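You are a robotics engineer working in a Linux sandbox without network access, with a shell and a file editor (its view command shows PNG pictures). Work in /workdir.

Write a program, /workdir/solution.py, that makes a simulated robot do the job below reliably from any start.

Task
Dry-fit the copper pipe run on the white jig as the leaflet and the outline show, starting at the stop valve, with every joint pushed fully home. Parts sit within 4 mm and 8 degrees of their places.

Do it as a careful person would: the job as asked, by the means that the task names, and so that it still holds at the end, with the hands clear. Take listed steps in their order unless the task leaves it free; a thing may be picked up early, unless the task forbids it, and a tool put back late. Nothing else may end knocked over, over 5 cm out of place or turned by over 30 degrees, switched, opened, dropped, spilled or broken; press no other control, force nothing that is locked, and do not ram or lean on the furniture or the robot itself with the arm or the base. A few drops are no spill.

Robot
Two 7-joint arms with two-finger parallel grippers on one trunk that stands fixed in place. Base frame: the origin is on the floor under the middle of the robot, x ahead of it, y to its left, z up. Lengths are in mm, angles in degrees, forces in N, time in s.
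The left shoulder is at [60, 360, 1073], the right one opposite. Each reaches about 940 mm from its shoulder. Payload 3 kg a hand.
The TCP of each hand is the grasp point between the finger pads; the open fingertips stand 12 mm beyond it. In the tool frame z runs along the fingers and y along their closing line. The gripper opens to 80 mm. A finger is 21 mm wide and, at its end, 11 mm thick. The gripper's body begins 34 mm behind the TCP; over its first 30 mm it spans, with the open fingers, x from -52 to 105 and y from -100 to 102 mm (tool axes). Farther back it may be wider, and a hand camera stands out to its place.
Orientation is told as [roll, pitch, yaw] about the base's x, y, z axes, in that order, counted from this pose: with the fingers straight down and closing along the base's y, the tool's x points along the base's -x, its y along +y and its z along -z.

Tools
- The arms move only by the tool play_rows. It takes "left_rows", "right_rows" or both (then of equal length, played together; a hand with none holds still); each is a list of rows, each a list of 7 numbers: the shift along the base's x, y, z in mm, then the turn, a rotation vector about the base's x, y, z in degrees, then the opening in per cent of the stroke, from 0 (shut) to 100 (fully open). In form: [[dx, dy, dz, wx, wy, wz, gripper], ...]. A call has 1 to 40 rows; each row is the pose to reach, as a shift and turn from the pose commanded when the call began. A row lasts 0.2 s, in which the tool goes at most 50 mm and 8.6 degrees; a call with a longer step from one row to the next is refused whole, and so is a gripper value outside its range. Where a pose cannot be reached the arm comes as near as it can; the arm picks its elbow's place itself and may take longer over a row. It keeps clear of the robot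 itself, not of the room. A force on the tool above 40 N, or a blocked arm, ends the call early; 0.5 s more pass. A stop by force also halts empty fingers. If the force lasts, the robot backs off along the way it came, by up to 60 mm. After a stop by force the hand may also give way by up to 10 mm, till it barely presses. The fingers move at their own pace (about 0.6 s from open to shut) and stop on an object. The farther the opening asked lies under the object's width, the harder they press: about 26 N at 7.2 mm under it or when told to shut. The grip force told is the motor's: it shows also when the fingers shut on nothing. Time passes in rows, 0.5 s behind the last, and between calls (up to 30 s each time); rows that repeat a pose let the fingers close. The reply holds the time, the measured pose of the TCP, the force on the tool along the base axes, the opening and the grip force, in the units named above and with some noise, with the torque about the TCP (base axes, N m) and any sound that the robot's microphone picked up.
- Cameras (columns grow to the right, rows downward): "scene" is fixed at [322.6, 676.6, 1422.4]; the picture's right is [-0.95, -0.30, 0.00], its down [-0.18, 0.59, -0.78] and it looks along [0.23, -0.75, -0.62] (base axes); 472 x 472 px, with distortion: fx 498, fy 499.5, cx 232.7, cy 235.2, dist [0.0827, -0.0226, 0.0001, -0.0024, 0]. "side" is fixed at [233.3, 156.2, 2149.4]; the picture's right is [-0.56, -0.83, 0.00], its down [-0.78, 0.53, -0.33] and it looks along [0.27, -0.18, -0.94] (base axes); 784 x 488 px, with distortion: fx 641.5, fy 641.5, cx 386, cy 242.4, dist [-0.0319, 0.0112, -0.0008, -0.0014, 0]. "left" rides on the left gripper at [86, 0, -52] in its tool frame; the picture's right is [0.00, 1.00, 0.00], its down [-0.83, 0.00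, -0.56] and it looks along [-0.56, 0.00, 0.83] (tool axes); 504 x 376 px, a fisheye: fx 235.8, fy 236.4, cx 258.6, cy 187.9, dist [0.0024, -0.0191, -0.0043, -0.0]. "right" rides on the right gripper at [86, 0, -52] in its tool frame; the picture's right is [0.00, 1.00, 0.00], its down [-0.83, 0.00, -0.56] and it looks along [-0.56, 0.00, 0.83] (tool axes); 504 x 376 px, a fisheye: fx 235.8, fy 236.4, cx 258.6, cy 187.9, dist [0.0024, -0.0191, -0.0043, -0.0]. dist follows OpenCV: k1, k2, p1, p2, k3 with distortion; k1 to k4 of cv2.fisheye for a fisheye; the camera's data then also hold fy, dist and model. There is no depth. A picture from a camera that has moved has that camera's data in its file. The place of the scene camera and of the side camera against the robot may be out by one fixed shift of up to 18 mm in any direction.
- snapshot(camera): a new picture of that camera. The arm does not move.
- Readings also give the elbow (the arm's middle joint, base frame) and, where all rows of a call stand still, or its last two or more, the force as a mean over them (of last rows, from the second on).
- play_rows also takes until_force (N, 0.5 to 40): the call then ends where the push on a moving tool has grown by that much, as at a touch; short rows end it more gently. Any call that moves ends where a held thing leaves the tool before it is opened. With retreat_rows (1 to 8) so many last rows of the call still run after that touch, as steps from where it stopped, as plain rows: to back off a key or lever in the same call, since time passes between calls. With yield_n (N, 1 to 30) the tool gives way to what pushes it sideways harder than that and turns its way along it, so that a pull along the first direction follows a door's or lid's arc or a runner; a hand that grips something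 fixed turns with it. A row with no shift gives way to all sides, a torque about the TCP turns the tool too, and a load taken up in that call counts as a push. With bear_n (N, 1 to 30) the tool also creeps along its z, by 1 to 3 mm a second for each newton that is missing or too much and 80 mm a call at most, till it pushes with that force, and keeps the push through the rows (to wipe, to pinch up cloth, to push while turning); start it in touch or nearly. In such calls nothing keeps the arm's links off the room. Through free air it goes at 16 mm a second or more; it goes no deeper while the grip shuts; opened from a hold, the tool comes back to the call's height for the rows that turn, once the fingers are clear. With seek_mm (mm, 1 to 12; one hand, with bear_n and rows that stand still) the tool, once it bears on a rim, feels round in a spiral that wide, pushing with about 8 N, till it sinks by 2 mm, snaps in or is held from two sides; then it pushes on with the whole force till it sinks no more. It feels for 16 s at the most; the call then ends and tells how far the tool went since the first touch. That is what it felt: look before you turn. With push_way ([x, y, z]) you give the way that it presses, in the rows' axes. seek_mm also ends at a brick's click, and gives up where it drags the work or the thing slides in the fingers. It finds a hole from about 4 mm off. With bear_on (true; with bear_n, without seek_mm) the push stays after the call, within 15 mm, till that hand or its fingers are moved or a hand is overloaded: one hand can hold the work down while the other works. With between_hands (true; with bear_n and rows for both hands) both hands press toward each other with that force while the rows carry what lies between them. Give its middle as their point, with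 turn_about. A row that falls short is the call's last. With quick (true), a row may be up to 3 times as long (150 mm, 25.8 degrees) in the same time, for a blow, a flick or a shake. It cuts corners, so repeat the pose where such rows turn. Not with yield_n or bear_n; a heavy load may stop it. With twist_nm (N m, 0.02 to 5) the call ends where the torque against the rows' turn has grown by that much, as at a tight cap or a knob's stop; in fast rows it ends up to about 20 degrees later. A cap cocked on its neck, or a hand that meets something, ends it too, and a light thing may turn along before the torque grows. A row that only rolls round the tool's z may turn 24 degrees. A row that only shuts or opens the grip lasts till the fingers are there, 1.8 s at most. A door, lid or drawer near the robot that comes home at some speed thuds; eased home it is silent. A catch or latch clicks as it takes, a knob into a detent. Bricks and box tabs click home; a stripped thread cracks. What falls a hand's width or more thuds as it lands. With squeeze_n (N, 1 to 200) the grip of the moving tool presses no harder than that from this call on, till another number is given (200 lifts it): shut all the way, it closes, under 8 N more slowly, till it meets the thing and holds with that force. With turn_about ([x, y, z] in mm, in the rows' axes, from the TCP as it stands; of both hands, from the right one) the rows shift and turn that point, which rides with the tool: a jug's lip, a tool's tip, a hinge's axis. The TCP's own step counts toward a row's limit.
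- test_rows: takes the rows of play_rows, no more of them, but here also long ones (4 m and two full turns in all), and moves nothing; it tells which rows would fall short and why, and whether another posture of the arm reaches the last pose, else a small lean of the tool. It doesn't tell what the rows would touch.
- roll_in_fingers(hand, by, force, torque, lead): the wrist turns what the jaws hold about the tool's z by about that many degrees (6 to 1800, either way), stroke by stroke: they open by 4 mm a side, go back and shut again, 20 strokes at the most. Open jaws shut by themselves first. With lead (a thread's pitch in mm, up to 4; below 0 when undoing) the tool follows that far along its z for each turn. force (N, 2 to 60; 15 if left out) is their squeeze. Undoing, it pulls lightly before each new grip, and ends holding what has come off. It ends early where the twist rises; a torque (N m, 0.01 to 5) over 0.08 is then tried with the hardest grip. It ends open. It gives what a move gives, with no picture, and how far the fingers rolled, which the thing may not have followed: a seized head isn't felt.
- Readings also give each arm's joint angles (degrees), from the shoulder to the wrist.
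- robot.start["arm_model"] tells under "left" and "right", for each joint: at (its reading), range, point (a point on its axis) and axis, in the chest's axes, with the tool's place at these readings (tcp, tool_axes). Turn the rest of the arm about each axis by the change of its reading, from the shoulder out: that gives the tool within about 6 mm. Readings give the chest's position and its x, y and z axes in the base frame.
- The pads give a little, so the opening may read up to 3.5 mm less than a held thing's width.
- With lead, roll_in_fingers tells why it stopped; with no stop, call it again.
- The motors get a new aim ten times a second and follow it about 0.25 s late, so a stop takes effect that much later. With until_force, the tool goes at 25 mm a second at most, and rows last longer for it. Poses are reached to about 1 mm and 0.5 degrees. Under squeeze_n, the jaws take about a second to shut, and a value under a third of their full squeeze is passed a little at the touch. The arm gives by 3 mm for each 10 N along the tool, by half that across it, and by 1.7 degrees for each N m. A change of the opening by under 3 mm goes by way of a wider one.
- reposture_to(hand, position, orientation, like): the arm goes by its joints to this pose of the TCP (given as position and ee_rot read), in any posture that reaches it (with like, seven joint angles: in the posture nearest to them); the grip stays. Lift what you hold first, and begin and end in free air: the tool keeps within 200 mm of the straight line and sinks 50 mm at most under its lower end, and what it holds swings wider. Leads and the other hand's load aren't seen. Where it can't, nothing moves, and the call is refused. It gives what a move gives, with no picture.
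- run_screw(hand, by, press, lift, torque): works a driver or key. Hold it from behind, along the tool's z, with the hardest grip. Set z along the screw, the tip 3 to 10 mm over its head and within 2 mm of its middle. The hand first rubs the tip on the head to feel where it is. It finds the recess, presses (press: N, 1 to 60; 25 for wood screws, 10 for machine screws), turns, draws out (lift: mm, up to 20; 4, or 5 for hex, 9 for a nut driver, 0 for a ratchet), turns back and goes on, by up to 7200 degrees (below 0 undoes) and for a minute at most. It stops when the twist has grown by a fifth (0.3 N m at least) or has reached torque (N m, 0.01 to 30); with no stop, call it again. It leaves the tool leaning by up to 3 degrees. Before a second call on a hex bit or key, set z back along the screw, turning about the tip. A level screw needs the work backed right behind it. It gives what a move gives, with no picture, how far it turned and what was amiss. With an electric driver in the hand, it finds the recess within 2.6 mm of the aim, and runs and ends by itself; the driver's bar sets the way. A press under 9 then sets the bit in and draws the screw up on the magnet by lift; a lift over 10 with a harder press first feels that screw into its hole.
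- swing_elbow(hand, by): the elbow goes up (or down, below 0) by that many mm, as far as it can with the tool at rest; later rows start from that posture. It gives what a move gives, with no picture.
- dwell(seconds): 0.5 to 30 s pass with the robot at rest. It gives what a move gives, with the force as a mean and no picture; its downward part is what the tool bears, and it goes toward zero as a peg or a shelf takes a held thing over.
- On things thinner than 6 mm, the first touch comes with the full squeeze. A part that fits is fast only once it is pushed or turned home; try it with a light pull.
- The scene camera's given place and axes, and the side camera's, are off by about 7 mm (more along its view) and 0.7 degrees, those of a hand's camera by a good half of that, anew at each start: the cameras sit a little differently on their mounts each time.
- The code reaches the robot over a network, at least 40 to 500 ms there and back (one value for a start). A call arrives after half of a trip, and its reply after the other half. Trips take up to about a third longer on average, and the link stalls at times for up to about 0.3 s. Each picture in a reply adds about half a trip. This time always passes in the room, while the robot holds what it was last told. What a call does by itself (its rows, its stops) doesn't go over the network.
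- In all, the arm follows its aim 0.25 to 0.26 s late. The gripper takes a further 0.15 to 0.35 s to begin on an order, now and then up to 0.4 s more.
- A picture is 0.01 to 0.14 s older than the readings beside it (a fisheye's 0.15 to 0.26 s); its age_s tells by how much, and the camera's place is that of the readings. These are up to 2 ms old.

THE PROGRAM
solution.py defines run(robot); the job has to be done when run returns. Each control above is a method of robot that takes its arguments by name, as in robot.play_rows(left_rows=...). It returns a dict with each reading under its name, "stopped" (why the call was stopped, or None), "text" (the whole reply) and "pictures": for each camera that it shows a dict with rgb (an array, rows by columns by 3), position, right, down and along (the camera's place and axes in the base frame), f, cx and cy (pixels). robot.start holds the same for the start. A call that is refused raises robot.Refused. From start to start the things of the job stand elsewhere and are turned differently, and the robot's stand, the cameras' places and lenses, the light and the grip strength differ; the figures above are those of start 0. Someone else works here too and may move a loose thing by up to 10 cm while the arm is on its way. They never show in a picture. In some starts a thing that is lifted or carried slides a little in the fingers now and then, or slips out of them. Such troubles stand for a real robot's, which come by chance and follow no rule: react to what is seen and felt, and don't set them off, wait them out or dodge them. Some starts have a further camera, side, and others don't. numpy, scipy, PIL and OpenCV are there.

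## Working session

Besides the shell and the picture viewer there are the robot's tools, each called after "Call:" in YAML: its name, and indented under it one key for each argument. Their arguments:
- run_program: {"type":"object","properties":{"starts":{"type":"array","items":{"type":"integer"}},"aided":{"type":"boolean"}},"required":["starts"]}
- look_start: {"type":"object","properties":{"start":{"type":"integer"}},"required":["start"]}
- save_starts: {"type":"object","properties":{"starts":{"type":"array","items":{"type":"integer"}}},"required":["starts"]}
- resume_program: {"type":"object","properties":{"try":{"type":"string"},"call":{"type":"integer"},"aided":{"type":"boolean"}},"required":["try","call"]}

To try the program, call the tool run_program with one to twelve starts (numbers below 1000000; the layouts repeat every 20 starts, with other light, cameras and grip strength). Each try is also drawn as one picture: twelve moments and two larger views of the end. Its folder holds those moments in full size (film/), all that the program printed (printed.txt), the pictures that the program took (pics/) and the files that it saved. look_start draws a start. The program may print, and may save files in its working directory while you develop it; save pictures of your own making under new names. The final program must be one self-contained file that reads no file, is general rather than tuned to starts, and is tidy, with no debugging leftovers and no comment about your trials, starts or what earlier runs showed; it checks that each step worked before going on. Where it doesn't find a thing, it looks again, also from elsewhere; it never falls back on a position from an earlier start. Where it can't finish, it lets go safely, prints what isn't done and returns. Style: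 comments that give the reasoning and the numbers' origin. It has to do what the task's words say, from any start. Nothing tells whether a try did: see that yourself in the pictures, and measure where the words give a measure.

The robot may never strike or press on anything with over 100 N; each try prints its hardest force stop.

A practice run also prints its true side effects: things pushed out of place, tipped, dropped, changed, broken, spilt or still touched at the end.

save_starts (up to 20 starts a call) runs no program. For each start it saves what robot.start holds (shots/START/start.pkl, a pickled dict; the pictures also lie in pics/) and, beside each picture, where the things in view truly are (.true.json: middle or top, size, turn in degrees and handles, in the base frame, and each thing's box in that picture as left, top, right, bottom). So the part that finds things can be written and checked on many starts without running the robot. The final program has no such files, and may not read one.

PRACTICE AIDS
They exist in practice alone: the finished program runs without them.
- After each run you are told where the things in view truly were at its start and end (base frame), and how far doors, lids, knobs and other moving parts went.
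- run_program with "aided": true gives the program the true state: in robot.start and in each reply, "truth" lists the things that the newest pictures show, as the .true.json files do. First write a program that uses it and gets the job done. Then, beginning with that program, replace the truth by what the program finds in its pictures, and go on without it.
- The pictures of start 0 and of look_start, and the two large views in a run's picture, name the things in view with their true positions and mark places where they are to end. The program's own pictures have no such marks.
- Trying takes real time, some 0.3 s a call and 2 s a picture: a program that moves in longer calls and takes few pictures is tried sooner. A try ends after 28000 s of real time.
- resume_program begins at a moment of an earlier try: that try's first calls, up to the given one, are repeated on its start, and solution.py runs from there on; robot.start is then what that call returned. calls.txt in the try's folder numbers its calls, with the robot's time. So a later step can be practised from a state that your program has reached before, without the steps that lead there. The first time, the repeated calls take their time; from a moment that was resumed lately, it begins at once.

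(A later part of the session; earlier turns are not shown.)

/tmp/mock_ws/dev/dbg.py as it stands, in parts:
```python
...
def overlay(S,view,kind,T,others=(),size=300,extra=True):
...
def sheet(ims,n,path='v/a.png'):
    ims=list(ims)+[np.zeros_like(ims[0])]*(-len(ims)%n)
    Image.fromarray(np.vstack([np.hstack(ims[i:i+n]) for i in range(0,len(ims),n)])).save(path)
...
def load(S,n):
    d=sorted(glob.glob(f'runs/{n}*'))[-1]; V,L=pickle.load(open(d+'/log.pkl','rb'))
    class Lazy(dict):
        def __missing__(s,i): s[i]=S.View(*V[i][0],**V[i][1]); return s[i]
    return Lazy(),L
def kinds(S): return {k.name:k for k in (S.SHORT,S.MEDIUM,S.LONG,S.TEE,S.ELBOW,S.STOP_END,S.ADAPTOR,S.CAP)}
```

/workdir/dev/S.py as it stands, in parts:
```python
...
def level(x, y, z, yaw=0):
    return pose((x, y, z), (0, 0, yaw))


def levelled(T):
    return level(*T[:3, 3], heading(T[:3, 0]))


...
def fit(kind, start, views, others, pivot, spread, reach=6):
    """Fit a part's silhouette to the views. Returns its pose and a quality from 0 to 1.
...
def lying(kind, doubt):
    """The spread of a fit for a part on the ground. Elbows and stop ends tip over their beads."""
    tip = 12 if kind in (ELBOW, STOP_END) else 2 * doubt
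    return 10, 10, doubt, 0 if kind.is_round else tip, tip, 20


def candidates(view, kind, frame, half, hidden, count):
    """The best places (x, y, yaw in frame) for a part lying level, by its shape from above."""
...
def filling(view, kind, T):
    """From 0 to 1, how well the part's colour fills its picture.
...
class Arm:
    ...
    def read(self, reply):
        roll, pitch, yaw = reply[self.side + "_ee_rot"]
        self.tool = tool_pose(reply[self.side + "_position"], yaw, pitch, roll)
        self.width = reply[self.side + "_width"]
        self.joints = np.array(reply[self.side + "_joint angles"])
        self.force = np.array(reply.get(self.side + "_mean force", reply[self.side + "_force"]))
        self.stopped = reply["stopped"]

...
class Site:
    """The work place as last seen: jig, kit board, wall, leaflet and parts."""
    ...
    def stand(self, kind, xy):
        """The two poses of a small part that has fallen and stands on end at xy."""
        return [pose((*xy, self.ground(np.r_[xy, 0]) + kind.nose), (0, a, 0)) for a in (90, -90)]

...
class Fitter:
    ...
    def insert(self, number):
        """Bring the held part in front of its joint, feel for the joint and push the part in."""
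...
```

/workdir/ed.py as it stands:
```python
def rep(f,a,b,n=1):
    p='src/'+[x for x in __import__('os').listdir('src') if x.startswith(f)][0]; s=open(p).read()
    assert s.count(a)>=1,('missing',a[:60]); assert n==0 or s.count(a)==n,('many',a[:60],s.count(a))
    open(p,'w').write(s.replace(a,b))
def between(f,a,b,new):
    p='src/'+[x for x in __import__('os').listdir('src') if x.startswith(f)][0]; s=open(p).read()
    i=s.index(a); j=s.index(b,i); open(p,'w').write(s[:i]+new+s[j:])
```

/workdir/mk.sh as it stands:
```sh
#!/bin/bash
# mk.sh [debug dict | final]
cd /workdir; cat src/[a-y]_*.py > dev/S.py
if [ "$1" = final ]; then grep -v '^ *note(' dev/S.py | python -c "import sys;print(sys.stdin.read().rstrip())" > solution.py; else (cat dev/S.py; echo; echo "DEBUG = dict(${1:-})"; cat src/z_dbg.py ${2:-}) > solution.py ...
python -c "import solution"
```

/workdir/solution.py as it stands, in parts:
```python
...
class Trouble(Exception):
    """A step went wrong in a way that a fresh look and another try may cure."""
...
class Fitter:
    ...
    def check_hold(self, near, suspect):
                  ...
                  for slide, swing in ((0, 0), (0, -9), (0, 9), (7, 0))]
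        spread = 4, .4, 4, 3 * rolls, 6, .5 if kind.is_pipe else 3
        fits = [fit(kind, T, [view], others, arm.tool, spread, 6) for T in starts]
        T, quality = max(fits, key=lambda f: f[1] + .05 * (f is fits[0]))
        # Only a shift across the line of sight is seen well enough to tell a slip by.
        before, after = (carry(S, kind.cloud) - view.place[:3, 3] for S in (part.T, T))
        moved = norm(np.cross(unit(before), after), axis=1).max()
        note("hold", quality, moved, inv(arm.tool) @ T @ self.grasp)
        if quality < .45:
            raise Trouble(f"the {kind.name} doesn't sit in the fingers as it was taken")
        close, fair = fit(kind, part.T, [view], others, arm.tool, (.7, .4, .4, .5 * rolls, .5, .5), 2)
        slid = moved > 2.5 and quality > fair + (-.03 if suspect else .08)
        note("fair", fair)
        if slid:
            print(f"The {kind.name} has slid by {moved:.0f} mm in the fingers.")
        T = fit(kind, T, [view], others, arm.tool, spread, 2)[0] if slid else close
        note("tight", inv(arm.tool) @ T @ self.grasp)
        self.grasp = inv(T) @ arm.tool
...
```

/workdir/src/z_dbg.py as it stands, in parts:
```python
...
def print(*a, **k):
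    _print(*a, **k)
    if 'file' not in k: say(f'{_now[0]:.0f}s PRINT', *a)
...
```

View /workdir/runs/041_start139/film.png

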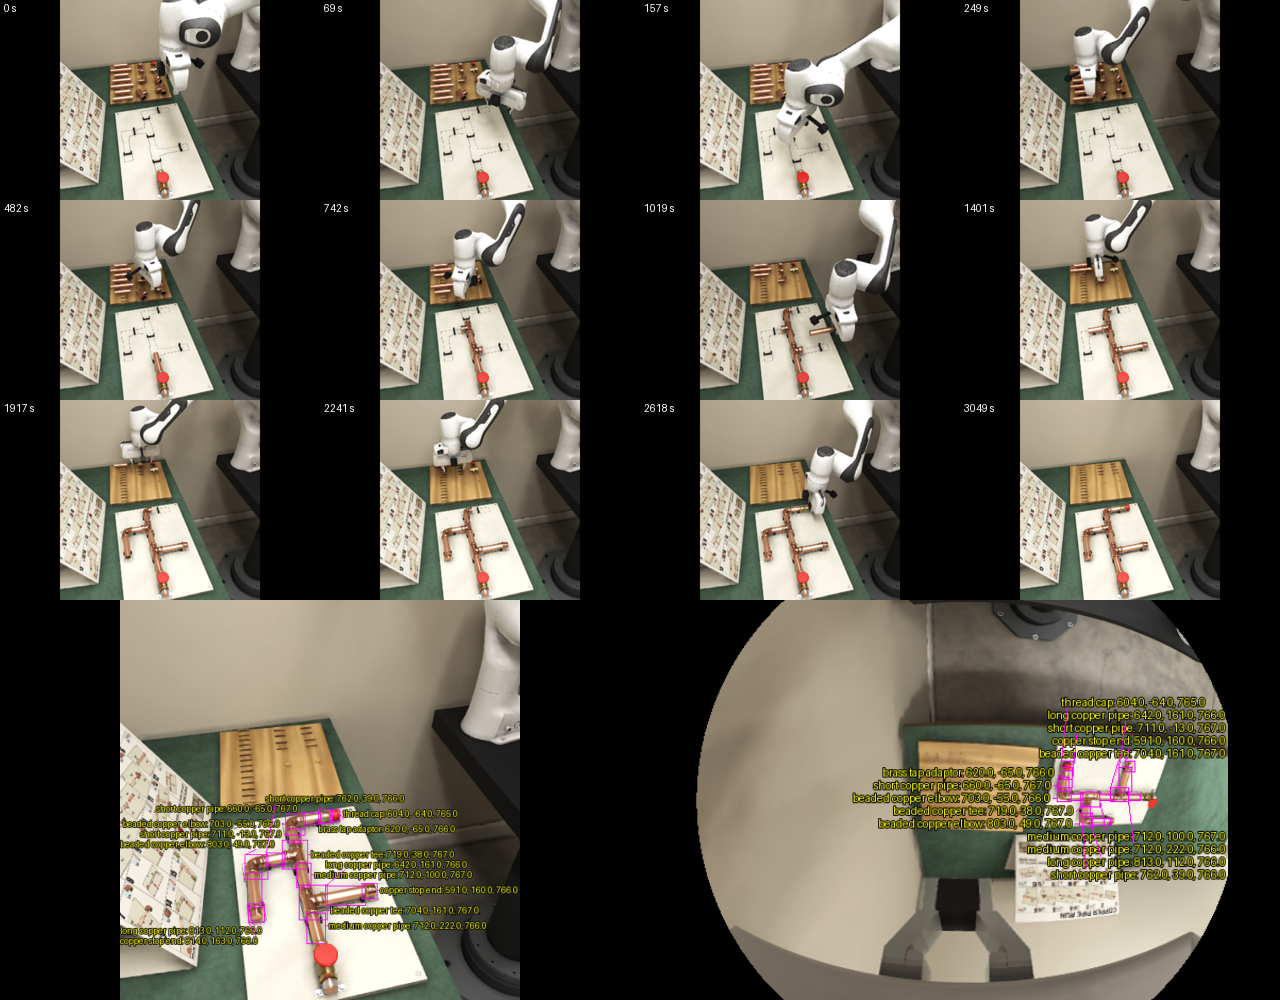

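```bash
cd /workdir && awk '/seen 12/{f=1} f' runs/041_start125/trace.txt | cut -c1-170 | grep -v "pick #\|fair\|tight\|  stop \[" | head -105
```

```text
   seen 12 0.95 gap -1.02 [-0.5 -3.3 0.0 -0.1 0.0 -0.3] # 277
   measured 0.74 0.77
1570s measure [1] stop end [548.1 -450.1 768.5 0.0 3.0 -176.9] 0.54 # 293
1570s plan [1] 13 right [-0.0 -0.9 4.9 0.0 -10.0 90.0] at [547.8 -449.3 773.4 3.1 -10.0 -87.4] relay [472.5 48.3 770.0 -8.0 1.5 -45.2]
1602s take [0] 24.20 [0.0 -0.9 4.9 0.0 -10.0 90.0]
   measured 0.88 0.85
1637s measure [2] stop end [466.5 53.9 765.1 0.0 -8.0 -137.4] 0.35 # 308
1637s plan [1] 13 left [-2.0 0.0 3.4 0.0 -0.0 0.0] at [468.3 55.6 768.2 0.0 -8.0 -137.4]
1684s take [0] 28.90 [-2.0 -0.0 3.4 0.0 -0.0 -0.0]
   hold 0.55 14.58 [-0.8 0.5 13.9 0.2 9.0 2.0] # 310
1693s PRINT The stop end has slid by 15 mm in the fingers.
   blocked [-0.5 0.7 -0.5] [0.0 -0.2]
   seen 12 0.90 gap -0.31 [0.1 -2.3 0.0 0.0 0.0 -0.4] # 317
   hold 0.54 5.09 [3.0 0.2 0.6 0.0 -12.8 -0.5] # 320
1725s PRINT The stop end has slid by 5 mm in the fingers.
   blocked [0.9 0.8 0.5] [0.0 -0.2]
   blocked [1.0 -0.7 -1.5] [-0.2 -0.5]
   blocked [1.0 0.1 0.2] [-0.5 0.2]
   seen 12 0.89 gap -0.13 [0.5 -2.6 0.0 0.0 0.0 -0.9] # 327
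   hold 0.63 5.75 [0.6 -0.9 6.3 -0.4 -16.4 5.9] # 330
1782s PRINT The stop end has slid by 6 mm in the fingers.
   blocked [3.3 -0.3 0.2] [0.0 -0.2]
   blocked [3.4 0.4 -0.1] [0.5 -0.5]
   blocked [3.4 -0.1 -0.7] [-0.5 -1.0]
   blocked [3.5 2.6 0.8] [0.8 0.8]
   blocked [3.6 -0.3 0.4] [-1.2 -0.2]
   seen 12 0.91 gap -0.49 [0.0 -2.7 0.0 -0.2 0.0 -0.9] # 337
   hold 0.67 2.28 [2.0 0.2 1.7 0.1 -3.1 -2.3] # 340
   blocked [1.8 1.6 -1.0] [1.2 -0.8]
   blocked [1.8 -2.3 -0.9] [-1.2 -0.8]
   blocked [1.8 2.4 0.4] [1.0 0.8]
   blocked [2.2 0.8 -3.2] [0.0 -1.8]
   blocked [1.8 -0.9 0.3] [-1.2 0.8]
   blocked [2.1 1.7 0.3] [0.2 1.2]
   blocked [2.0 -0.3 -2.5] [-0.8 -1.5]
1954s PRINT Step 13: the left arm didn't get there: stopped in row 6 (left hand): the held thing left the tool; the commanded pose is now the measured one.
1957s take_stock [1] 15 v 105 shor(662,-461,3) thre(468,-454,-180) adap(471,-388,-178) stop(616,84,-7)
   seen 12 0.91 gap -0.07 [-0.0 -2.4 0.0 -0.0 0.0 -0.5] # 346
   measured 0.83 0.54
1976s measure [2] stop end [617.5 86.3 763.6 -120.0 90.0 -126.5] 0.34 # 367
2043s take [0] 26.50 [-14.9 -1.9 -0.9 91.8 83.4 -88.2]
2062s lift_out [2] [472.2 48.3 762.6 -158.7 89.6 -165.3]
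2062s topple [2] [472.2 48.3 762.6 -158.7 89.6 -165.3]
2068s take_stock [1] 15 v 109 shor(662,-461,3) thre(468,-454,-180) adap(471,-388,-178) stop(472,48,-165)
   measured 0.87 0.80
2084s measure [2] stop end [472.0 45.8 763.6 -66.6 90.0 -74.8] 0.48 # 380
2107s take [0] 28.40 [-5.6 2.0 -1.6 -121.0 23.4 33.4]
2135s topple [1] [475.0 45.8 767.6 128.4 14.9 -30.0]
2144s take_stock [1] 15 v 112 shor(662,-461,3) thre(468,-454,-180) adap(471,-388,-178) stop(449,61,153)
   measured 0.88 0.68
2157s measure [2] stop end [449.1 60.7 764.1 132.7 -90.0 -120.2] 0.88 # 394
2180s take [0] 29.10 [5.1 -1.2 -2.3 -145.8 34.8 -158.8]
2199s topple [1] [475.0 46.0 766.9 -152.6 -15.2 150.1]
2208s take_stock [1] 15 v 115 shor(662,-461,3) thre(468,-454,-180) adap(471,-388,-178) stop(473,46,149)
   measured 0.88 0.86
2221s measure [2] stop end [472.7 46.7 765.2 -0.0 -8.0 150.2] 0.47 # 408
2221s plan [1] 13 left [-2.0 0.0 3.4 0.0 -0.0 0.0] at [474.8 45.5 768.3 -0.0 -8.0 150.2]
2272s take [0] 28.60 [-2.0 -0.0 3.4 0.0 -0.0 0.0]
   hold 0.97 1.43 [-2.4 0.3 0.8 0.1 3.9 1.9] # 410
   in [21.8 1.3 0.3]
2318s insert [0] 13
   seen 13 0.83 gap -0.14 [0.6 -2.1 -0.0 -0.1 -0.0 0.7] # 416
   pressed 11 90 -0.26 -0.91 left [654.6 15.5 771.1 0.0 -0.0 -90.0]
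   pressed 7 90 2.01 -4.28 left [552.0 -87.2 771.1 0.0 -0.0 -90.0]
   pressed 7 180 0.22 -0.16 left [585.0 -54.2 771.1 0.0 -0.0 0.0]
   seen 7 0.84 gap 0.31 [-0.5 0.3 -0.0 0.0 0.1 -0.3] # 420
   measured 0.89 0.89
2498s measure [1] short pipe [661.5 -461.1 764.5 0.0 0.0 3.3] 0.57 # 434
2498s plan [9] 14 right [-0.0 0.0 5.0 0.0 -0.0 -90.0] at [661.4 -459.7 769.3 -0.0 -16.0 -86.7] relay [471.9 47.9 767.6 -0.0 -0.0 0.0]
2535s take [0] 75.10 [0.0 0.0 5.0 0.0 -0.0 -90.0]
   measured 0.96 0.96
2570s measure [2] short pipe [483.7 47.4 762.6 -0.5 0.1 90.4] 0.60 # 452
2570s plan [1] 14 right [29.0 0.0 3.4 0.0 -0.0 0.0] at [483.5 76.4 766.0 -0.5 0.1 90.4]
2600s take [0] 20.40 [29.0 0.0 3.4 -0.0 -0.0 -0.0]
   hold 0.94 1.25 [-0.4 0.9 -0.3 -0.0 -0.3 0.2] # 454
   touched 0.11
   in [22.6 -0.5 -0.8]
2640s insert [0] 14
   seen 14 0.84 gap -0.95 [2.3 -0.3 -0.0 -0.0 0.0 0.8] # 460
   measured 0.76 0.78
2659s measure [1] adaptor [470.5 -388.4 767.3 -0.0 -3.0 -176.4] 0.56 # 475
2659s plan [1] 15 right [-19.5 -0.0 8.0 0.0 -0.0 180.0] at [490.3 -387.2 774.3 0.0 3.0 3.6]
2684s take [0] 19.50 [-19.5 0.0 8.0 0.0 -0.0 180.0]
2690s PRINT Step 15: the right arm didn't get there: stopped in row 11 (right hand): the held thing left the tool; the commanded pose is now the measured one.
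2696s take_stock [1] 15 v 133 thre(468,-454,-180) adap(465,-338,-143)
   seen 14 0.79 gap -0.61 [2.1 0.0 -0.0 0.0 -0.0 0.7] # 478
   measured 0.74 0.74
2717s measure [1] adaptor [463.8 -339.1 767.4 0.0 -3.0 -143.9] 0.37 # 493
2717s plan [1] 15 right [-19.5 -0.0 3.4 0.0 -0.0 180.0] at [479.7 -327.5 769.8 -0.0 3.0 36.1]
2742s take [0] 19.30 [-19.5 0.0 3.4 0.0 -0.0 180.0]
2749s PRINT Step 15: the right arm didn't get there: stopped in row 23 (right hand): the held thing left the tool; the commanded pose is now the measured one.
2755s take_stock [1] 15 v 138 thre(468,-454,-180) adap(514,-131,17)
   seen 14 0.83 gap -0.36 [2.4 -0.1 0.0 0.0 -0.0 0.6] # 496
   measured 0.91 0.53
2775s measure [2] adaptor [512.8 -129.0 760.7 -152.7 90.0 -135.7] 0.45 # 516
2828s take [0] 28.70 [-7.6 0.8 1.0 -89.9 -17.1 90.1]
2845s lift_out [1] [472.3 48.6 772.7 -51.3 89.3 -34.2]
2845s topple [1] [472.3 48.6 772.7 -51.3 89.3 -34.2]
2850s take_stock [0] 14 v 142 thre(468,-454,-180)
2859s take_stock [0] 14 v 143 thre(468,-454,-180)
2868s take_stock [0] 14 v 144 thre(468,-454,-180)
2878s take_stock [1] 15 v 145 thre(468,-454,-180) adap(469,43,64)
   measured 0.71 0.58
2888s measure [2] adaptor [472.6 47.9 772.4 147.3 90.0 152.7] 0.47 # 534
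2907s PRINT Step 15: the right arm didn't get there: stopped in row 3 (right hand): the held thing left the tool; the commanded pose is now the measured one.
```

```bash
cd /workdir && awk '/^2888s measure/{f=1} f' runs/041_start125/trace.txt | cut -c1-170 | grep -v "pick #\|fair\|tight\|  stop \[" | head -16; cat > /tmp/t.py <<'E'
import sys;sys.path.insert(0,'dev')
import S,pickle; from dbg import *
K=kinds(S)
V,L=load(S,'041_start125')
ims=[]
for i in (306,310,320,534):
    e=L[i]
    while e['who'] not in('resting_pose','check_hold','slid','free'): i-=1; e=L[i]
    for v in e['views']: ims.append(overlay(S,V[v],K[e['kind']],e['T'],e['others'],250,False))
for v in (142,143,144,145):
    ims.append(overlay(S,V[v],K['adaptor'],L[534]['T'],(),250,False))
sheet(ims,5)
E
python /tmp/t.py; grep -h -A3 "  hold" runs/0[34]*/trace.txt | grep -B2 -A1 "has slid" | grep "hold\|slid" | paste - - | awk '{print $2,$3,$15,$16,$17}' | sort -k2 -n -r | head -40 | xargs -L4
```

```text
2888s measure [2] adaptor [472.6 47.9 772.4 147.3 90.0 152.7] 0.47 # 534
2907s PRINT Step 15: the right arm didn't get there: stopped in row 3 (right hand): the held thing left the tool; the commanded pose is now the measured one.
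2916s take_stock [0] 14 v 148 thre(468,-454,-180)
   seen 14 0.85 gap 0.15 [2.1 -0.4 0.0 0.0 0.0 1.0] # 536
2930s take_stock [1] 14 v 150 thre(468,-454,-180)
2940s take_stock [1] 15 v 151 thre(468,-454,-180) adap(474,47,179)
   measured 0.83 0.62
2950s measure [2] adaptor [471.6 46.7 772.8 57.0 90.0 72.0] 0.52 # 556
2971s take [0] 29.20 [3.6 2.5 -0.7 -101.6 9.6 39.0]
2997s topple [1] [467.1 50.9 770.7 105.2 15.0 -30.1]
3006s take_stock [1] 15 v 154 thre(468,-454,-180) adap(467,51,-30)
   measured 0.83 0.82
3014s measure [2] adaptor [465.4 49.4 765.4 0.0 -3.0 -29.8] 0.33 # 569
3014s plan [0] 15 right [-19.5 -0.0 3.4 0.0 -0.0 180.0] at [448.4 59.2 767.8 -0.0 3.0 150.2]
3046s take [0] 19.50 [-19.5 0.0 3.4 0.0 -0.0 180.0]
   hold 0.83 1.65 [-1.9 0.2 1.6 0.0 1.7 1.1] # 571
1.00 29.13 medium pipe has 1.00 21.31 medium pipe has 0.55 14.58 stop end has 0.97 12.49 medium pipe has
0.96 10.81 medium pipe has 0.77 10.24 tee has slid 1.00 9.70 medium pipe has 0.69 9.63 tee has slid
0.76 8.84 tee has slid 0.97 8.83 medium pipe has 0.96 8.43 medium pipe has 0.77 8.13 tee has slid
0.99 7.12 medium pipe has 1.00 7.08 medium pipe has 0.78 6.91 tee has slid 1.00 6.76 8.2] 100 1550s
0.97 6.53 medium pipe has 0.90 6.21 medium pipe has 0.75 6.15 tee has slid 0.63 5.75 stop end has
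0.82 5.74 tee has slid 0.78 5.22 tee has slid 0.54 5.09 stop end has 0.77 4.56 tee has slid
0.63 4.54 tee has slid 1.00 4.50 medium pipe has 0.98 4.47 5.0] 95 1594s 0.77 4.31 tee has slid
0.72 4.28 tee has slid 0.93 3.96 long pipe has 0.78 3.76 tee has slid 0.64 3.68 -0.2] 0 576s
0.65 3.64 -2.5] 5 647s 0.97 3.56 3.0] 90 1104s 0.78 3.54 -1.3] 0 1344s 0.77 3.45 0.8] 4 1378s
0.83 3.42 adaptor has slid 0.64 3.30 -0.4] 90 4079s 0.83 3.23 adaptor has slid 0.76 3.00 -0.3] 90 2212s
```

View /workdir/v/a.png

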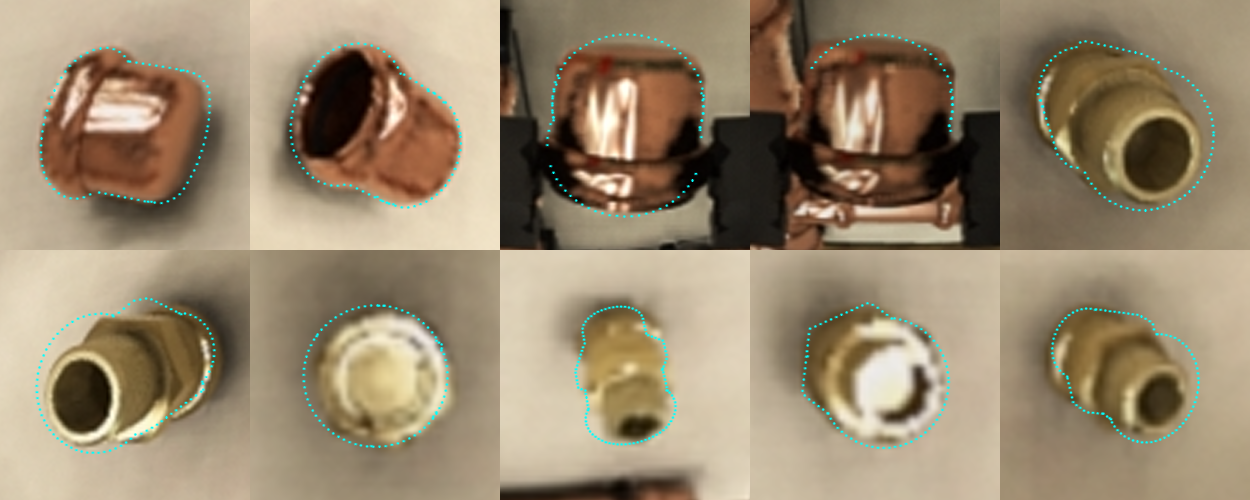

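```bash
cd /workdir && cat > /tmp/t.py <<'E'
import sys;sys.path.insert(0,'dev')
import S,pickle; from dbg import *
from numpy.linalg import norm
V,L=load(S,'041_start125'); jig=[e for e in L if e['who']=='cal'][-1]['r'][0]
site=S.Site(jig); k=S.ADAPTOR; p=np.array([472.6,47.9,766.])
ims=[]
for vi in (142,143,144,145,148,150,151):
    v=V[vi]; frame=S.level(*p); src=open('dev/S.py').read()
    c=S.candidates(v,k,frame,60,[],3)
    out=[]
    for T in site.stand(k,p[:2]):
        for _ in range(2): T,q=S.fit(k,T,[v],[],S.levelled(T),S.lying(k,.5),5)
        out.append((round(float(q),2),round(float(S.filling(v,k,T)),2)))
    print(vi,np.round(c),out,(v.place[:3,3]-p).round())
    ims.append(overlay(S,v,k,T,(),200))
sheet(ims,7)
E
python /tmp/t.py
```

```text
142 [] [(0.42, 0.23), (0.32, 0.16)] [ -3.  -3. 281.]
143 [[  0.   0. 120.]
 [ -9.  22. 120.]] [(0.92, 0.45), (0.69, 0.46)] [  91. -369.  281.]
144 [] [(0.44, 0.18), (0.41, 0.24)] [ 66. -40. 280.]
145 [[-3. -4. 60.]] [(0.93, 0.52), (0.89, 0.53)] [ 90. 189. 279.]
148 [] [(0.05, 0.04), (0.05, 0.03)] [ -3.  -8. 280.]
150 [[  0.  -2. 105.]
 [ -9.  21. 120.]] [(0.87, 0.47), (0.7, 0.43)] [  94. -370.  279.]
151 [[-6. -2.  0.]] [(0.84, 0.37), (0.84, 0.36)] [ 70. -40. 280.]
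```

View /workdir/v/a.png

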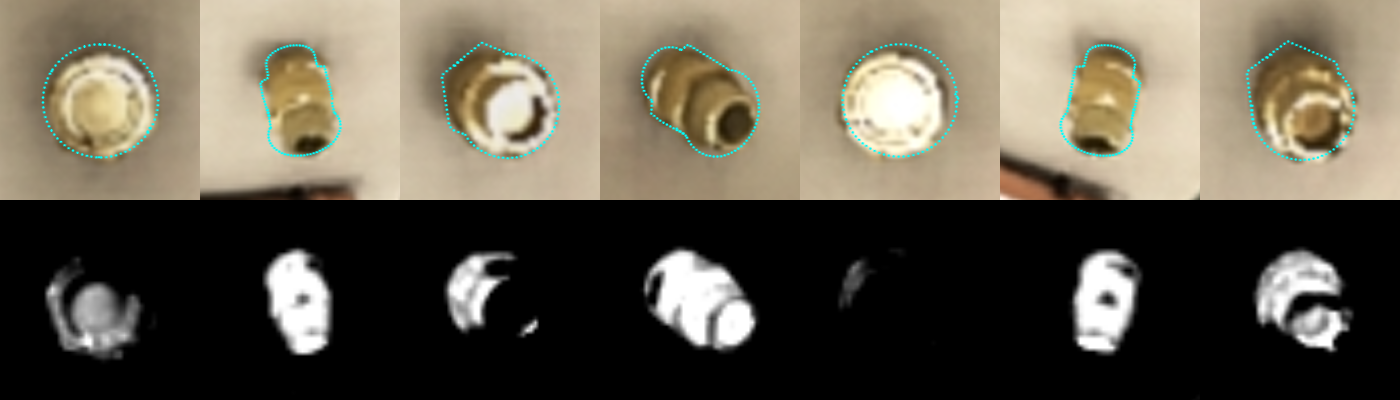

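```bash
cd /workdir && export PYTHONPATH=$PYTHONPATH:/workdir && python - <<'E'
from ed import *
rep('h_job','''        if quality < .45:
            raise Trouble(f"the {kind.name} doesn't sit''','''        if quality < .45 or kind.is_small and moved > 8:    # a third of its length: it has swung round
            raise Trouble(f"the {kind.name} doesn't sit''')
E
./mk.sh && python -c "import ast;ast.parse(open('solution.py').read())"
```

```text
(no output)
```

Call:
run_program:
  starts: [143,144,150,151,152,153,155,156]

```text
start 143: the program ran to its end; ended at 2691 s after 1644 calls; force stops 0; side effects: none; picture: runs/042_start143/film.png
truly, at the start (base frame, mm): medium copper pipe middle [632.0, -449.0, 765.0], turned -85.0 degrees; beaded copper tee middle [511.0, -371.0, 769.0], turned 170.0 degrees; medium copper pipe middle [619.0, -300.0, 765.0], turned -85.0 degrees; beaded copper tee middle [429.0, -348.0, 769.0], turned -85.0 degrees; short copper pipe middle [645.0, -599.0, 765.0], turned -85.0 degrees; beaded copper elbow middle [520.0, -440.0, 769.0], turned -85.0 degrees; long copper pipe middle [641.0, -549.0, 765.0], turned -85.0 degrees; copper stop end middle [526.0, -525.0, 769.0], turned -85.0 degrees; short copper pipe middle [624.0, -350.0, 765.0], turned -85.0 degrees; beaded copper elbow middle [438.0, -447.0, 769.0], turned -85.0 degrees; long copper pipe middle [628.0, -399.0, 765.0], turned -85.0 degrees; copper stop end middle [532.0, -590.0, 769.0], turned -85.0 degrees; short copper pipe middle [637.0, -499.0, 765.0], turned -85.0 degrees; brass tap adaptor middle [453.0, -531.0, 768.0], turned -85.0 degrees; thread cap middle [452.0, -597.0, 767.0], turned -85.0 degrees; copper kit board middle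 [545.0, -457.0, 750.0], turned -85.0 degrees
truly, at the end (base frame, mm): medium copper pipe middle [562.0, -50.0, 767.0], turned -2.0 degrees; beaded copper tee middle [570.0, -112.0, 767.0], turned -91.0 degrees; medium copper pipe middle [562.0, 72.0, 766.0], turned 1.0 degrees; beaded copper tee middle [554.0, 11.0, 767.0], turned 90.0 degrees; short copper pipe middle [510.0, -215.0, 767.0], turned 90.0 degrees; beaded copper elbow middle [553.0, -206.0, 766.0], turned 91.0 degrees; long copper pipe middle [663.0, -40.0, 767.0], turned -1.0 degrees; copper stop end middle [441.0, 10.0, 766.0], turned 90.0 degrees; short copper pipe middle [561.0, -163.0, 767.0], turned -178.0 degrees; beaded copper elbow middle [653.0, -102.0, 767.0], turned 91.0 degrees; long copper pipe middle [492.0, 11.0, 766.0], turned 90.0 degrees; copper stop end middle [664.0, 11.0, 767.0], turned 0.0 degrees; short copper pipe middle [611.0, -112.0, 766.0], turned 90.0 degrees; brass tap adaptor middle [470.0, -215.0, 766.0], turned 90.0 degrees; thread cap middle [454.0, -215.0, 765.0], turned -90.0 degrees
Step 10: the right arm didn't get there: stopped in row 10 (right hand): the held thing left the tool; the commanded pose is now the measured one.
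Step 14: the right arm didn't get there: stopped in row 1 (right hand): the held thing left the tool; the commanded pose is now the measured one.
The run is fitted and checked.

start 144: the program ran to its end; ended at 2641 s after 1574 calls; force stops 0; side effects: none; picture: runs/042_start144/film.png
truly, at the start (base frame, mm): medium copper pipe middle [602.0, -353.0, 765.0], turned -93.0 degrees; beaded copper tee middle [497.0, -231.0, 769.0], turned -93.0 degrees; medium copper pipe middle [609.0, -203.0, 765.0], turned -93.0 degrees; beaded copper tee middle [414.0, -227.0, 769.0], turned -93.0 degrees; short copper pipe middle [596.0, -503.0, 765.0], turned -93.0 degrees; beaded copper elbow middle [492.0, -330.0, 769.0], turned -93.0 degrees; long copper pipe middle [598.0, -453.0, 765.0], turned -93.0 degrees; copper stop end middle [487.0, -414.0, 769.0], turned -93.0 degrees; short copper pipe middle [607.0, -253.0, 765.0], turned -93.0 degrees; beaded copper elbow middle [409.0, -326.0, 769.0], turned -93.0 degrees; long copper pipe middle [604.0, -303.0, 765.0], turned -93.0 degrees; copper stop end middle [484.0, -480.0, 769.0], turned -93.0 degrees; short copper pipe middle [600.0, -403.0, 765.0], turned -93.0 degrees; brass tap adaptor middle [413.0, -411.0, 768.0], turned -93.0 degrees; thread cap middle [404.0, -477.0, 767.0], turned -93.0 degrees; copper kit board middle [514.0, -349.0, 750.0], turned -93.0 degrees
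truly, at the end (base frame, mm): medium copper pipe middle [513.0, 49.0, 766.0], turned -1.0 degrees; beaded copper tee middle [521.0, -12.0, 767.0], turned -91.0 degrees; medium copper pipe middle [512.0, 172.0, 766.0], turned 1.0 degrees; beaded copper tee middle [504.0, 111.0, 767.0], turned 91.0 degrees; short copper pipe middle [461.0, -115.0, 767.0], turned -90.0 degrees; beaded copper elbow middle [605.0, -4.0, 767.0], turned 89.0 degrees; long copper pipe middle [615.0, 58.0, 766.0], turned -1.0 degrees; copper stop end middle [392.0, 110.0, 766.0], turned 90.0 degrees; short copper pipe middle [511.0, -63.0, 766.0], turned 180.0 degrees; beaded copper elbow middle [503.0, -105.0, 767.0], turned 92.0 degrees; long copper pipe middle [443.0, 110.0, 766.0], turned 90.0 degrees; copper stop end middle [615.0, 109.0, 766.0], turned 0.0 degrees; short copper pipe middle [563.0, -12.0, 766.0], turned -91.0 degrees; brass tap adaptor middle [421.0, -115.0, 766.0], turned 90.0 degrees; thread cap middle [405.0, -115.0, 766.0], turned -90.0 degrees
The adaptor has slid by 3 mm in the fingers.
The run is fitted and checked.

start 150: the program ran to its end; ended at 3096 s after 1553 calls; force stops 0; side effects: none; picture: runs/042_start150/film.png
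truly, at the start (base frame, mm): medium copper pipe middle [582.0, -426.0, 765.0], turned -90.0 degrees; beaded copper tee middle [485.0, -304.0, 769.0], turned -108.0 degrees; medium copper pipe middle [582.0, -276.0, 765.0], turned -90.0 degrees; beaded copper tee middle [388.0, -309.0, 769.0], turned -90.0 degrees; short copper pipe middle [583.0, -576.0, 765.0], turned -90.0 degrees; beaded copper elbow middle [471.0, -408.0, 769.0], turned -90.0 degrees; long copper pipe middle [583.0, -526.0, 765.0], turned -90.0 degrees; copper stop end middle [470.0, -493.0, 769.0], turned -90.0 degrees; short copper pipe middle [582.0, -326.0, 765.0], turned -90.0 degrees; beaded copper elbow middle [388.0, -408.0, 769.0], turned -90.0 degrees; long copper pipe middle [582.0, -376.0, 765.0], turned -90.0 degrees; copper stop end middle [470.0, -559.0, 769.0], turned -90.0 degrees; short copper pipe middle [582.0, -476.0, 765.0], turned -90.0 degrees; brass tap adaptor middle [396.0, -493.0, 768.0], turned -90.0 degrees; thread cap middle [390.0, -559.0, 767.0], turned -90.0 degrees; pipe run leaflet middle [770.0, -53.0, 873.0], turned -90.0 degrees
truly, at the end (base frame, mm): medium copper pipe middle [512.0, 0.0, 767.0], turned -2.0 degrees; beaded copper tee middle [520.0, -62.0, 767.0], turned -90.0 degrees; medium copper pipe middle [512.0, 122.0, 766.0], turned 1.0 degrees; beaded copper tee middle [504.0, 61.0, 767.0], turned 90.0 degrees; short copper pipe middle [461.0, -165.0, 767.0], turned 90.0 degrees; beaded copper elbow middle [603.0, -53.0, 767.0], turned 91.0 degrees; long copper pipe middle [613.0, 10.0, 767.0], turned -1.0 degrees; copper stop end middle [392.0, 61.0, 766.0], turned 90.0 degrees; short copper pipe middle [511.0, -113.0, 767.0], turned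 1.0 degrees; beaded copper elbow middle [503.0, -155.0, 766.0], turned 91.0 degrees; long copper pipe middle [442.0, 61.0, 766.0], turned 90.0 degrees; copper stop end middle [615.0, 62.0, 766.0], turned -1.0 degrees; short copper pipe middle [561.0, -62.0, 766.0], turned -90.0 degrees; brass tap adaptor middle [421.0, -165.0, 766.0], turned 90.0 degrees; thread cap middle [405.0, -165.0, 765.0], turned -90.0 degrees
The run is fitted and checked.

start 151: the program ran to its end; ended at 2497 s after 1569 calls; force stops 0; side effects: none; picture: runs/042_start151/film.png
truly, at the start (base frame, mm): medium copper pipe middle [578.0, -379.0, 765.0], turned -86.0 degrees; beaded copper tee middle [469.0, -289.0, 769.0], turned 4.0 degrees; medium copper pipe middle [569.0, -230.0, 765.0], turned -86.0 degrees; beaded copper tee middle [377.0, -273.0, 769.0], turned -86.0 degrees; short copper pipe middle [587.0, -529.0, 765.0], turned -86.0 degrees; beaded copper elbow middle [466.0, -367.0, 769.0], turned -86.0 degrees; long copper pipe middle [584.0, -479.0, 765.0], turned -86.0 degrees; copper stop end middle [470.0, -452.0, 769.0], turned -86.0 degrees; short copper pipe middle [572.0, -279.0, 765.0], turned -86.0 degrees; beaded copper elbow middle [405.0, -384.0, 768.0], turned 112.0 degrees; long copper pipe middle [575.0, -329.0, 765.0], turned -86.0 degrees; copper stop end middle [474.0, -518.0, 769.0], turned -86.0 degrees; short copper pipe middle [581.0, -429.0, 765.0], turned -86.0 degrees; brass tap adaptor middle [396.0, -457.0, 768.0], turned -86.0 degrees; thread cap middle [394.0, -523.0, 767.0], turned -86.0 degrees; copper kit board middle [490.0, -385.0, 750.0], turned -86.0 degrees
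truly, at the end (base frame, mm): medium copper pipe middle [513.0, 50.0, 766.0], turned -2.0 degrees; beaded copper tee middle [521.0, -12.0, 767.0], turned -90.0 degrees; medium copper pipe middle [512.0, 172.0, 766.0], turned 1.0 degrees; beaded copper tee middle [504.0, 111.0, 767.0], turned 91.0 degrees; short copper pipe middle [461.0, -115.0, 767.0], turned 90.0 degrees; beaded copper elbow middle [503.0, -105.0, 767.0], turned 91.0 degrees; long copper pipe middle [614.0, 60.0, 766.0], turned -1.0 degrees; copper stop end middle [392.0, 110.0, 766.0], turned 90.0 degrees; short copper pipe middle [511.0, -63.0, 766.0], turned -180.0 degrees; beaded copper elbow middle [604.0, -3.0, 767.0], turned 91.0 degrees; long copper pipe middle [442.0, 111.0, 766.0], turned 90.0 degrees; copper stop end middle [615.0, 111.0, 766.0], turned 0.0 degrees; short copper pipe middle [563.0, -12.0, 766.0], turned -90.0 degrees; brass tap adaptor middle [421.0, -115.0, 766.0], turned 91.0 degrees; thread cap middle [405.0, -115.0, 765.0], turned -89.0 degrees
Step 13: the stop end isn't where it was.
The run is fitted and checked.

start 152: the program ran to its end; ended at 2915 s after 1818 calls; force stops 0; side effects: none; picture: runs/042_start152/film.png
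truly, at the start (base frame, mm): medium copper pipe middle [684.0, -309.0, 765.0], turned -82.0 degrees; beaded copper tee middle [557.0, -209.0, 769.0], turned -82.0 degrees; medium copper pipe middle [662.0, -161.0, 765.0], turned -82.0 degrees; beaded copper tee middle [475.0, -221.0, 769.0], turned -82.0 degrees; short copper pipe middle [706.0, -457.0, 765.0], turned -82.0 degrees; beaded copper elbow middle [572.0, -307.0, 769.0], turned -82.0 degrees; long copper pipe middle [699.0, -408.0, 765.0], turned -82.0 degrees; copper stop end middle [583.0, -391.0, 769.0], turned -82.0 degrees; short copper pipe middle [670.0, -210.0, 765.0], turned -82.0 degrees; beaded copper elbow middle [490.0, -319.0, 769.0], turned -82.0 degrees; long copper pipe middle [677.0, -260.0, 765.0], turned -82.0 degrees; copper stop end middle [593.0, -456.0, 769.0], turned -82.0 degrees; short copper pipe middle [692.0, -358.0, 765.0], turned -82.0 degrees; brass tap adaptor middle [510.0, -402.0, 768.0], turned -82.0 degrees; thread cap middle [513.0, -468.0, 767.0], turned -82.0 degrees; copper kit board middle [597.0, -322.0, 750.0], turned -82.0 degrees
truly, at the end (base frame, mm): medium copper pipe middle [613.0, 100.0, 766.0], turned -1.0 degrees; beaded copper tee middle [604.0, 161.0, 767.0], turned 91.0 degrees; medium copper pipe middle [613.0, 222.0, 766.0], turned 1.0 degrees; beaded copper tee middle [621.0, 38.0, 767.0], turned -91.0 degrees; short copper pipe middle [561.0, -65.0, 766.0], turned 90.0 degrees; beaded copper elbow middle [603.0, -55.0, 767.0], turned 92.0 degrees; long copper pipe middle [715.0, 109.0, 766.0], turned 179.0 degrees; copper stop end middle [492.0, 161.0, 766.0], turned 90.0 degrees; short copper pipe middle [611.0, -13.0, 766.0],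 turned 180.0 degrees; beaded copper elbow middle [705.0, 46.0, 767.0], turned 90.0 degrees; long copper pipe middle [542.0, 161.0, 766.0], turned 90.0 degrees; copper stop end middle [715.0, 160.0, 766.0], turned 3.0 degrees; short copper pipe middle [663.0, 38.0, 766.0], turned -91.0 degrees; brass tap adaptor middle [521.0, -65.0, 766.0], turned 90.0 degrees; thread cap middle [505.0, -65.0, 766.0], turned -89.0 degrees
Step 13: the stop end isn't where it was.
The run is fitted and checked.

start 153: the program ran to its end; ended at 711 s after 380 calls; force stops 0; side effects: cr pipe8 is still touched; picture: runs/042_start153/film.png
truly, at the start (base frame, mm): medium copper pipe middle [628.0, -456.0, 765.0], turned -92.0 degrees; beaded copper tee middle [520.0, -335.0, 769.0], turned -92.0 degrees; medium copper pipe middle [632.0, -306.0, 765.0], turned -92.0 degrees; beaded copper tee middle [428.0, -351.0, 769.0], turned 24.0 degrees; short copper pipe middle [623.0, -606.0, 765.0], turned -92.0 degrees; beaded copper elbow middle [517.0, -434.0, 769.0], turned -92.0 degrees; long copper pipe middle [625.0, -556.0, 765.0], turned -92.0 degrees; copper stop end middle [513.0, -518.0, 769.0], turned -92.0 degrees; short copper pipe middle [631.0, -356.0, 765.0], turned -92.0 degrees; beaded copper elbow middle [429.0, -434.0, 770.0], turned 91.0 degrees; long copper pipe middle [629.0, -406.0, 765.0], turned -92.0 degrees; copper stop end middle [512.0, -584.0, 769.0], turned -92.0 degrees; short copper pipe middle [626.0, -506.0, 765.0], turned -92.0 degrees; brass tap adaptor middle [439.0, -516.0, 768.0], turned -92.0 degrees; thread cap middle [431.0, -582.0, 767.0], turned -92.0 degrees; copper kit board middle [540.0, -453.0, 750.0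], turned -92.0 degrees
truly, at the end (base frame, mm): medium copper pipe middle [562.0, -50.0, 766.0], turned 0.0 degrees; beaded copper tee middle [552.0, 11.0, 767.0], turned 90.0 degrees; medium copper pipe middle [562.0, 72.0, 766.0], turned 0.0 degrees; beaded copper tee middle [571.0, -111.0, 767.0], turned -90.0 degrees; short copper pipe middle [623.0, -606.0, 765.0], turned -92.0 degrees; beaded copper elbow middle [517.0, -434.0, 769.0], turned -92.0 degrees; long copper pipe middle [625.0, -556.0, 765.0], turned -92.0 degrees; copper stop end middle [513.0, -518.0, 769.0], turned -92.0 degrees; short copper pipe middle [590.0, -204.0, 807.0], turned 118.0 degrees; beaded copper elbow middle [430.0, -436.0, 770.0], turned 89.0 degrees; long copper pipe middle [629.0, -406.0, 765.0], turned -92.0 degrees; copper stop end middle [511.0, -584.0, 769.0], turned -92.0 degrees; short copper pipe middle [626.0, -506.0, 765.0], turned -92.0 degrees; brass tap adaptor middle [440.0, -516.0, 768.0], turned -92.0 degrees; thread cap middle [431.0, -582.0, 767.0], turned -92.0 degrees; copper kit board middle [540.0, -453.0, 750.0], turned -92.0 degrees
Step 6: the right arm didn't get there: out of reach.
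Step 6: the right arm didn't get there: out of reach.
Step 6: the right arm didn't get there: out of reach.
Step 6: the right arm didn't get there: out of reach.
Step 6: the right arm didn't get there: out of reach.
Step 6: the right arm didn't get there: out of reach.
Step 6: the right arm didn't get there: out of reach.
Step 6: the right arm didn't get there: out of reach.
Step 6: the right arm didn't get there: out of reach.
Step 6: the right arm didn't get there: out of reach.
Stopped: the right arm didn't get there: out of reach.
Not done: step 6 (short pipe), 7 (elbow), 8 (long pipe), 9 (stop end), 10 (short pipe), 11 (elbow), 12 (long pipe), 13 (stop end), 14 (short pipe), 15 (adaptor), 16 (thread cap)

start 155: the program ran to its end; ended at 2682 s after 1492 calls; force stops 0; side effects: none; picture: runs/042_start155/film.png
truly, at the start (base frame, mm): medium copper pipe middle [643.0, -296.0, 765.0], turned -91.0 degrees; beaded copper tee middle [534.0, -177.0, 769.0], turned -91.0 degrees; medium copper pipe middle [645.0, -146.0, 765.0], turned -91.0 degrees; beaded copper tee middle [451.0, -176.0, 769.0], turned -91.0 degrees; short copper pipe middle [641.0, -446.0, 765.0], turned -91.0 degrees; beaded copper elbow middle [533.0, -276.0, 769.0], turned -91.0 degrees; long copper pipe middle [642.0, -396.0, 765.0], turned -91.0 degrees; copper stop end middle [530.0, -361.0, 769.0], turned -91.0 degrees; short copper pipe middle [645.0, -196.0, 765.0], turned -91.0 degrees; beaded copper elbow middle [450.0, -275.0, 769.0], turned -91.0 degrees; long copper pipe middle [644.0, -246.0, 765.0], turned -91.0 degrees; copper stop end middle [529.0, -427.0, 769.0], turned -91.0 degrees; short copper pipe middle [643.0, -346.0, 765.0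], turned -91.0 degrees; brass tap adaptor middle [456.0, -360.0, 768.0], turned -91.0 degrees; thread cap middle [449.0, -426.0, 767.0], turned -91.0 degrees; pipe run leaflet middle [835.0, 51.0, 873.0], turned -90.0 degrees
truly, at the end (base frame, mm): medium copper pipe middle [563.0, 100.0, 766.0], turned -1.0 degrees; beaded copper tee middle [571.0, 39.0, 767.0], turned -91.0 degrees; medium copper pipe middle [563.0, 222.0, 766.0], turned 1.0 degrees; beaded copper tee middle [554.0, 161.0, 767.0], turned 91.0 degrees; short copper pipe middle [511.0, -65.0, 767.0], turned 90.0 degrees; beaded copper elbow middle [655.0, 47.0, 767.0], turned 91.0 degrees; long copper pipe middle [664.0, 110.0, 766.0], turned -1.0 degrees; copper stop end middle [442.0, 160.0, 766.0], turned 90.0 degrees; short copper pipe middle [562.0, -13.0, 766.0], turned 0.0 degrees; beaded copper elbow middle [553.0, -55.0, 767.0], turned 92.0 degrees; long copper pipe middle [492.0, 161.0, 766.0], turned 90.0 degrees; copper stop end middle [665.0, 161.0, 766.0], turned -1.0 degrees; short copper pipe middle [613.0, 38.0, 766.0], turned -91.0 degrees; brass tap adaptor middle [471.0, -65.0, 766.0], turned 90.0 degrees; thread cap middle [455.0, -65.0, 766.0], turned -90.0 degrees
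Step 8: the right arm didn't get there: stopped in row 1 (right hand): the held thing left the tool; the commanded pose is now the measured one.
The run is fitted and checked.

start 156: the program ran to its end; ended at 2806 s after 1586 calls; force stops 0; side effects: none; picture: runs/042_start156/film.png
truly, at the start (base frame, mm): medium copper pipe middle [763.0, -373.0, 765.0], turned -88.0 degrees; beaded copper tee middle [649.0, -258.0, 769.0], turned -88.0 degrees; medium copper pipe middle [759.0, -223.0, 765.0], turned -88.0 degrees; beaded copper tee middle [563.0, -291.0, 769.0], turned 145.0 degrees; short copper pipe middle [767.0, -523.0, 765.0], turned -88.0 degrees; beaded copper elbow middle [652.0, -357.0, 769.0], turned -88.0 degrees; long copper pipe middle [766.0, -473.0, 765.0], turned -88.0 degrees; copper stop end middle [653.0, -442.0, 769.0], turned -88.0 degrees; short copper pipe middle [760.0, -273.0, 765.0], turned -88.0 degrees; beaded copper elbow middle [538.0, -379.0, 768.0], turned 3.0 degrees; long copper pipe middle [762.0, -323.0, 765.0], turned -88.0 degrees; copper stop end middle [654.0, -508.0, 769.0], turned -88.0 degrees; short copper pipe middle [765.0, -423.0, 765.0], turned -88.0 degrees; brass tap adaptor middle [579.0, -444.0, 768.0], turned -88.0 degrees; thread cap middle [574.0, -510.0, 767.0], turned -88.0 degrees
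truly, at the end (base frame, mm): medium copper pipe middle [712.0, 50.0, 767.0], turned 178.0 degrees; beaded copper tee middle [704.0, 111.0, 767.0], turned 90.0 degrees; medium copper pipe middle [712.0, 172.0, 766.0], turned 1.0 degrees; beaded copper tee middle [719.0, -12.0, 767.0], turned -91.0 degrees; short copper pipe middle [661.0, -115.0, 767.0], turned 90.0 degrees; beaded copper elbow middle [703.0, -105.0, 766.0], turned 91.0 degrees; long copper pipe middle [813.0, 59.0, 766.0], turned -1.0 degrees; copper stop end middle [592.0, 111.0, 766.0], turned 90.0 degrees; short copper pipe middle [711.0, -63.0, 767.0], turned -178.0 degrees; beaded copper elbow middle [803.0, -3.0, 767.0], turned 91.0 degrees; long copper pipe middle [642.0, 111.0, 766.0], turned 90.0 degrees; copper stop end middle [814.0, 111.0, 766.0], turned -1.0 degrees; short copper pipe middle [761.0, -12.0, 766.0], turned -90.0 degrees; brass tap adaptor middle [621.0, -115.0, 766.0], turned 90.0 degrees; thread cap middle [605.0, -115.0, 765.0], turned -90.0 degrees
Step 4: the right arm didn't get there: stopped in row 15 (right hand): the held thing left the tool; the commanded pose is now the measured one.
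The long pipe has slid by 8 mm in the fingers.
The run is fitted and checked.
```

```bash
cd /workdir && tail -22 runs/042_start153/trace.txt | cut -c1-190 | head -14; tail -32 runs/042_start153/calls.txt | cut -c1-260 | head -24; ls runs/042_start153/film
```

```text
637s insert [1] 5
   seen 5 0.70 gap -0.81 [0.1 0.6 -0.1 0.1 0.0 0.4] # 72
   measured 0.83 0.83
660s measure [1] short pipe [631.2 -356.2 764.6 0.0 0.0 -1.8] 0.59 # 86
660s plan [3] 6 right [29.9 0.0 4.9 0.0 10.0 0.0] at [661.0 -357.1 769.5 0.0 10.0 -1.8]
   pick # 87 0.98 [-0.0 -0.0 -0.0 0.0 0.0 0.1]
682s take [0] 20.60 [29.9 0.0 4.9 -0.0 10.0 0.0]
   hold 1.00 1.48 [0.5 0.8 -0.0 -0.0 -0.8 0.3] # 88
   fair 0.99
   tight [0.4 0.8 -0.1 -0.0 -0.3 0.4]
696s PRINT Step 6: the right arm didn't get there: out of reach.
697s PRINT Step 6: the right arm didn't get there: out of reach.
698s PRINT Step 6: the right arm didn't get there: out of reach.
700s PRINT Step 6: the right arm didn't get there: out of reach.
349 659.5 s dwell
350 659.8 s snapshot
351 665.7 s play_rows
352 667.1 s dwell
353 667.5 s snapshot
354 669.9 s play_rows
355 671.4 s play_rows
356 672.9 s play_rows
357 675.9 s play_rows
358 677.4 s play_rows
359 680.9 s play_rows
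360 682.4 s play_rows
361 683.9 s play_rows
362 685.1 s play_rows
363 686.8 s play_rows
364 690.8 s play_rows
365 692.2 s dwell
366 692.5 s snapshot
367 696.1 s play_rows
368 697.2 s play_rows
369 698.3 s play_rows
370 699.5 s play_rows
371 700.6 s play_rows
372 701.7 s play_rows
00_0s.png
01_25s.png
02_66s.png
03_92s.png
04_134s.png
05_168s.png
06_237s.png
07_297s.png
08_410s.png
09_508s.png
10_666s.png
11_711s.png
```

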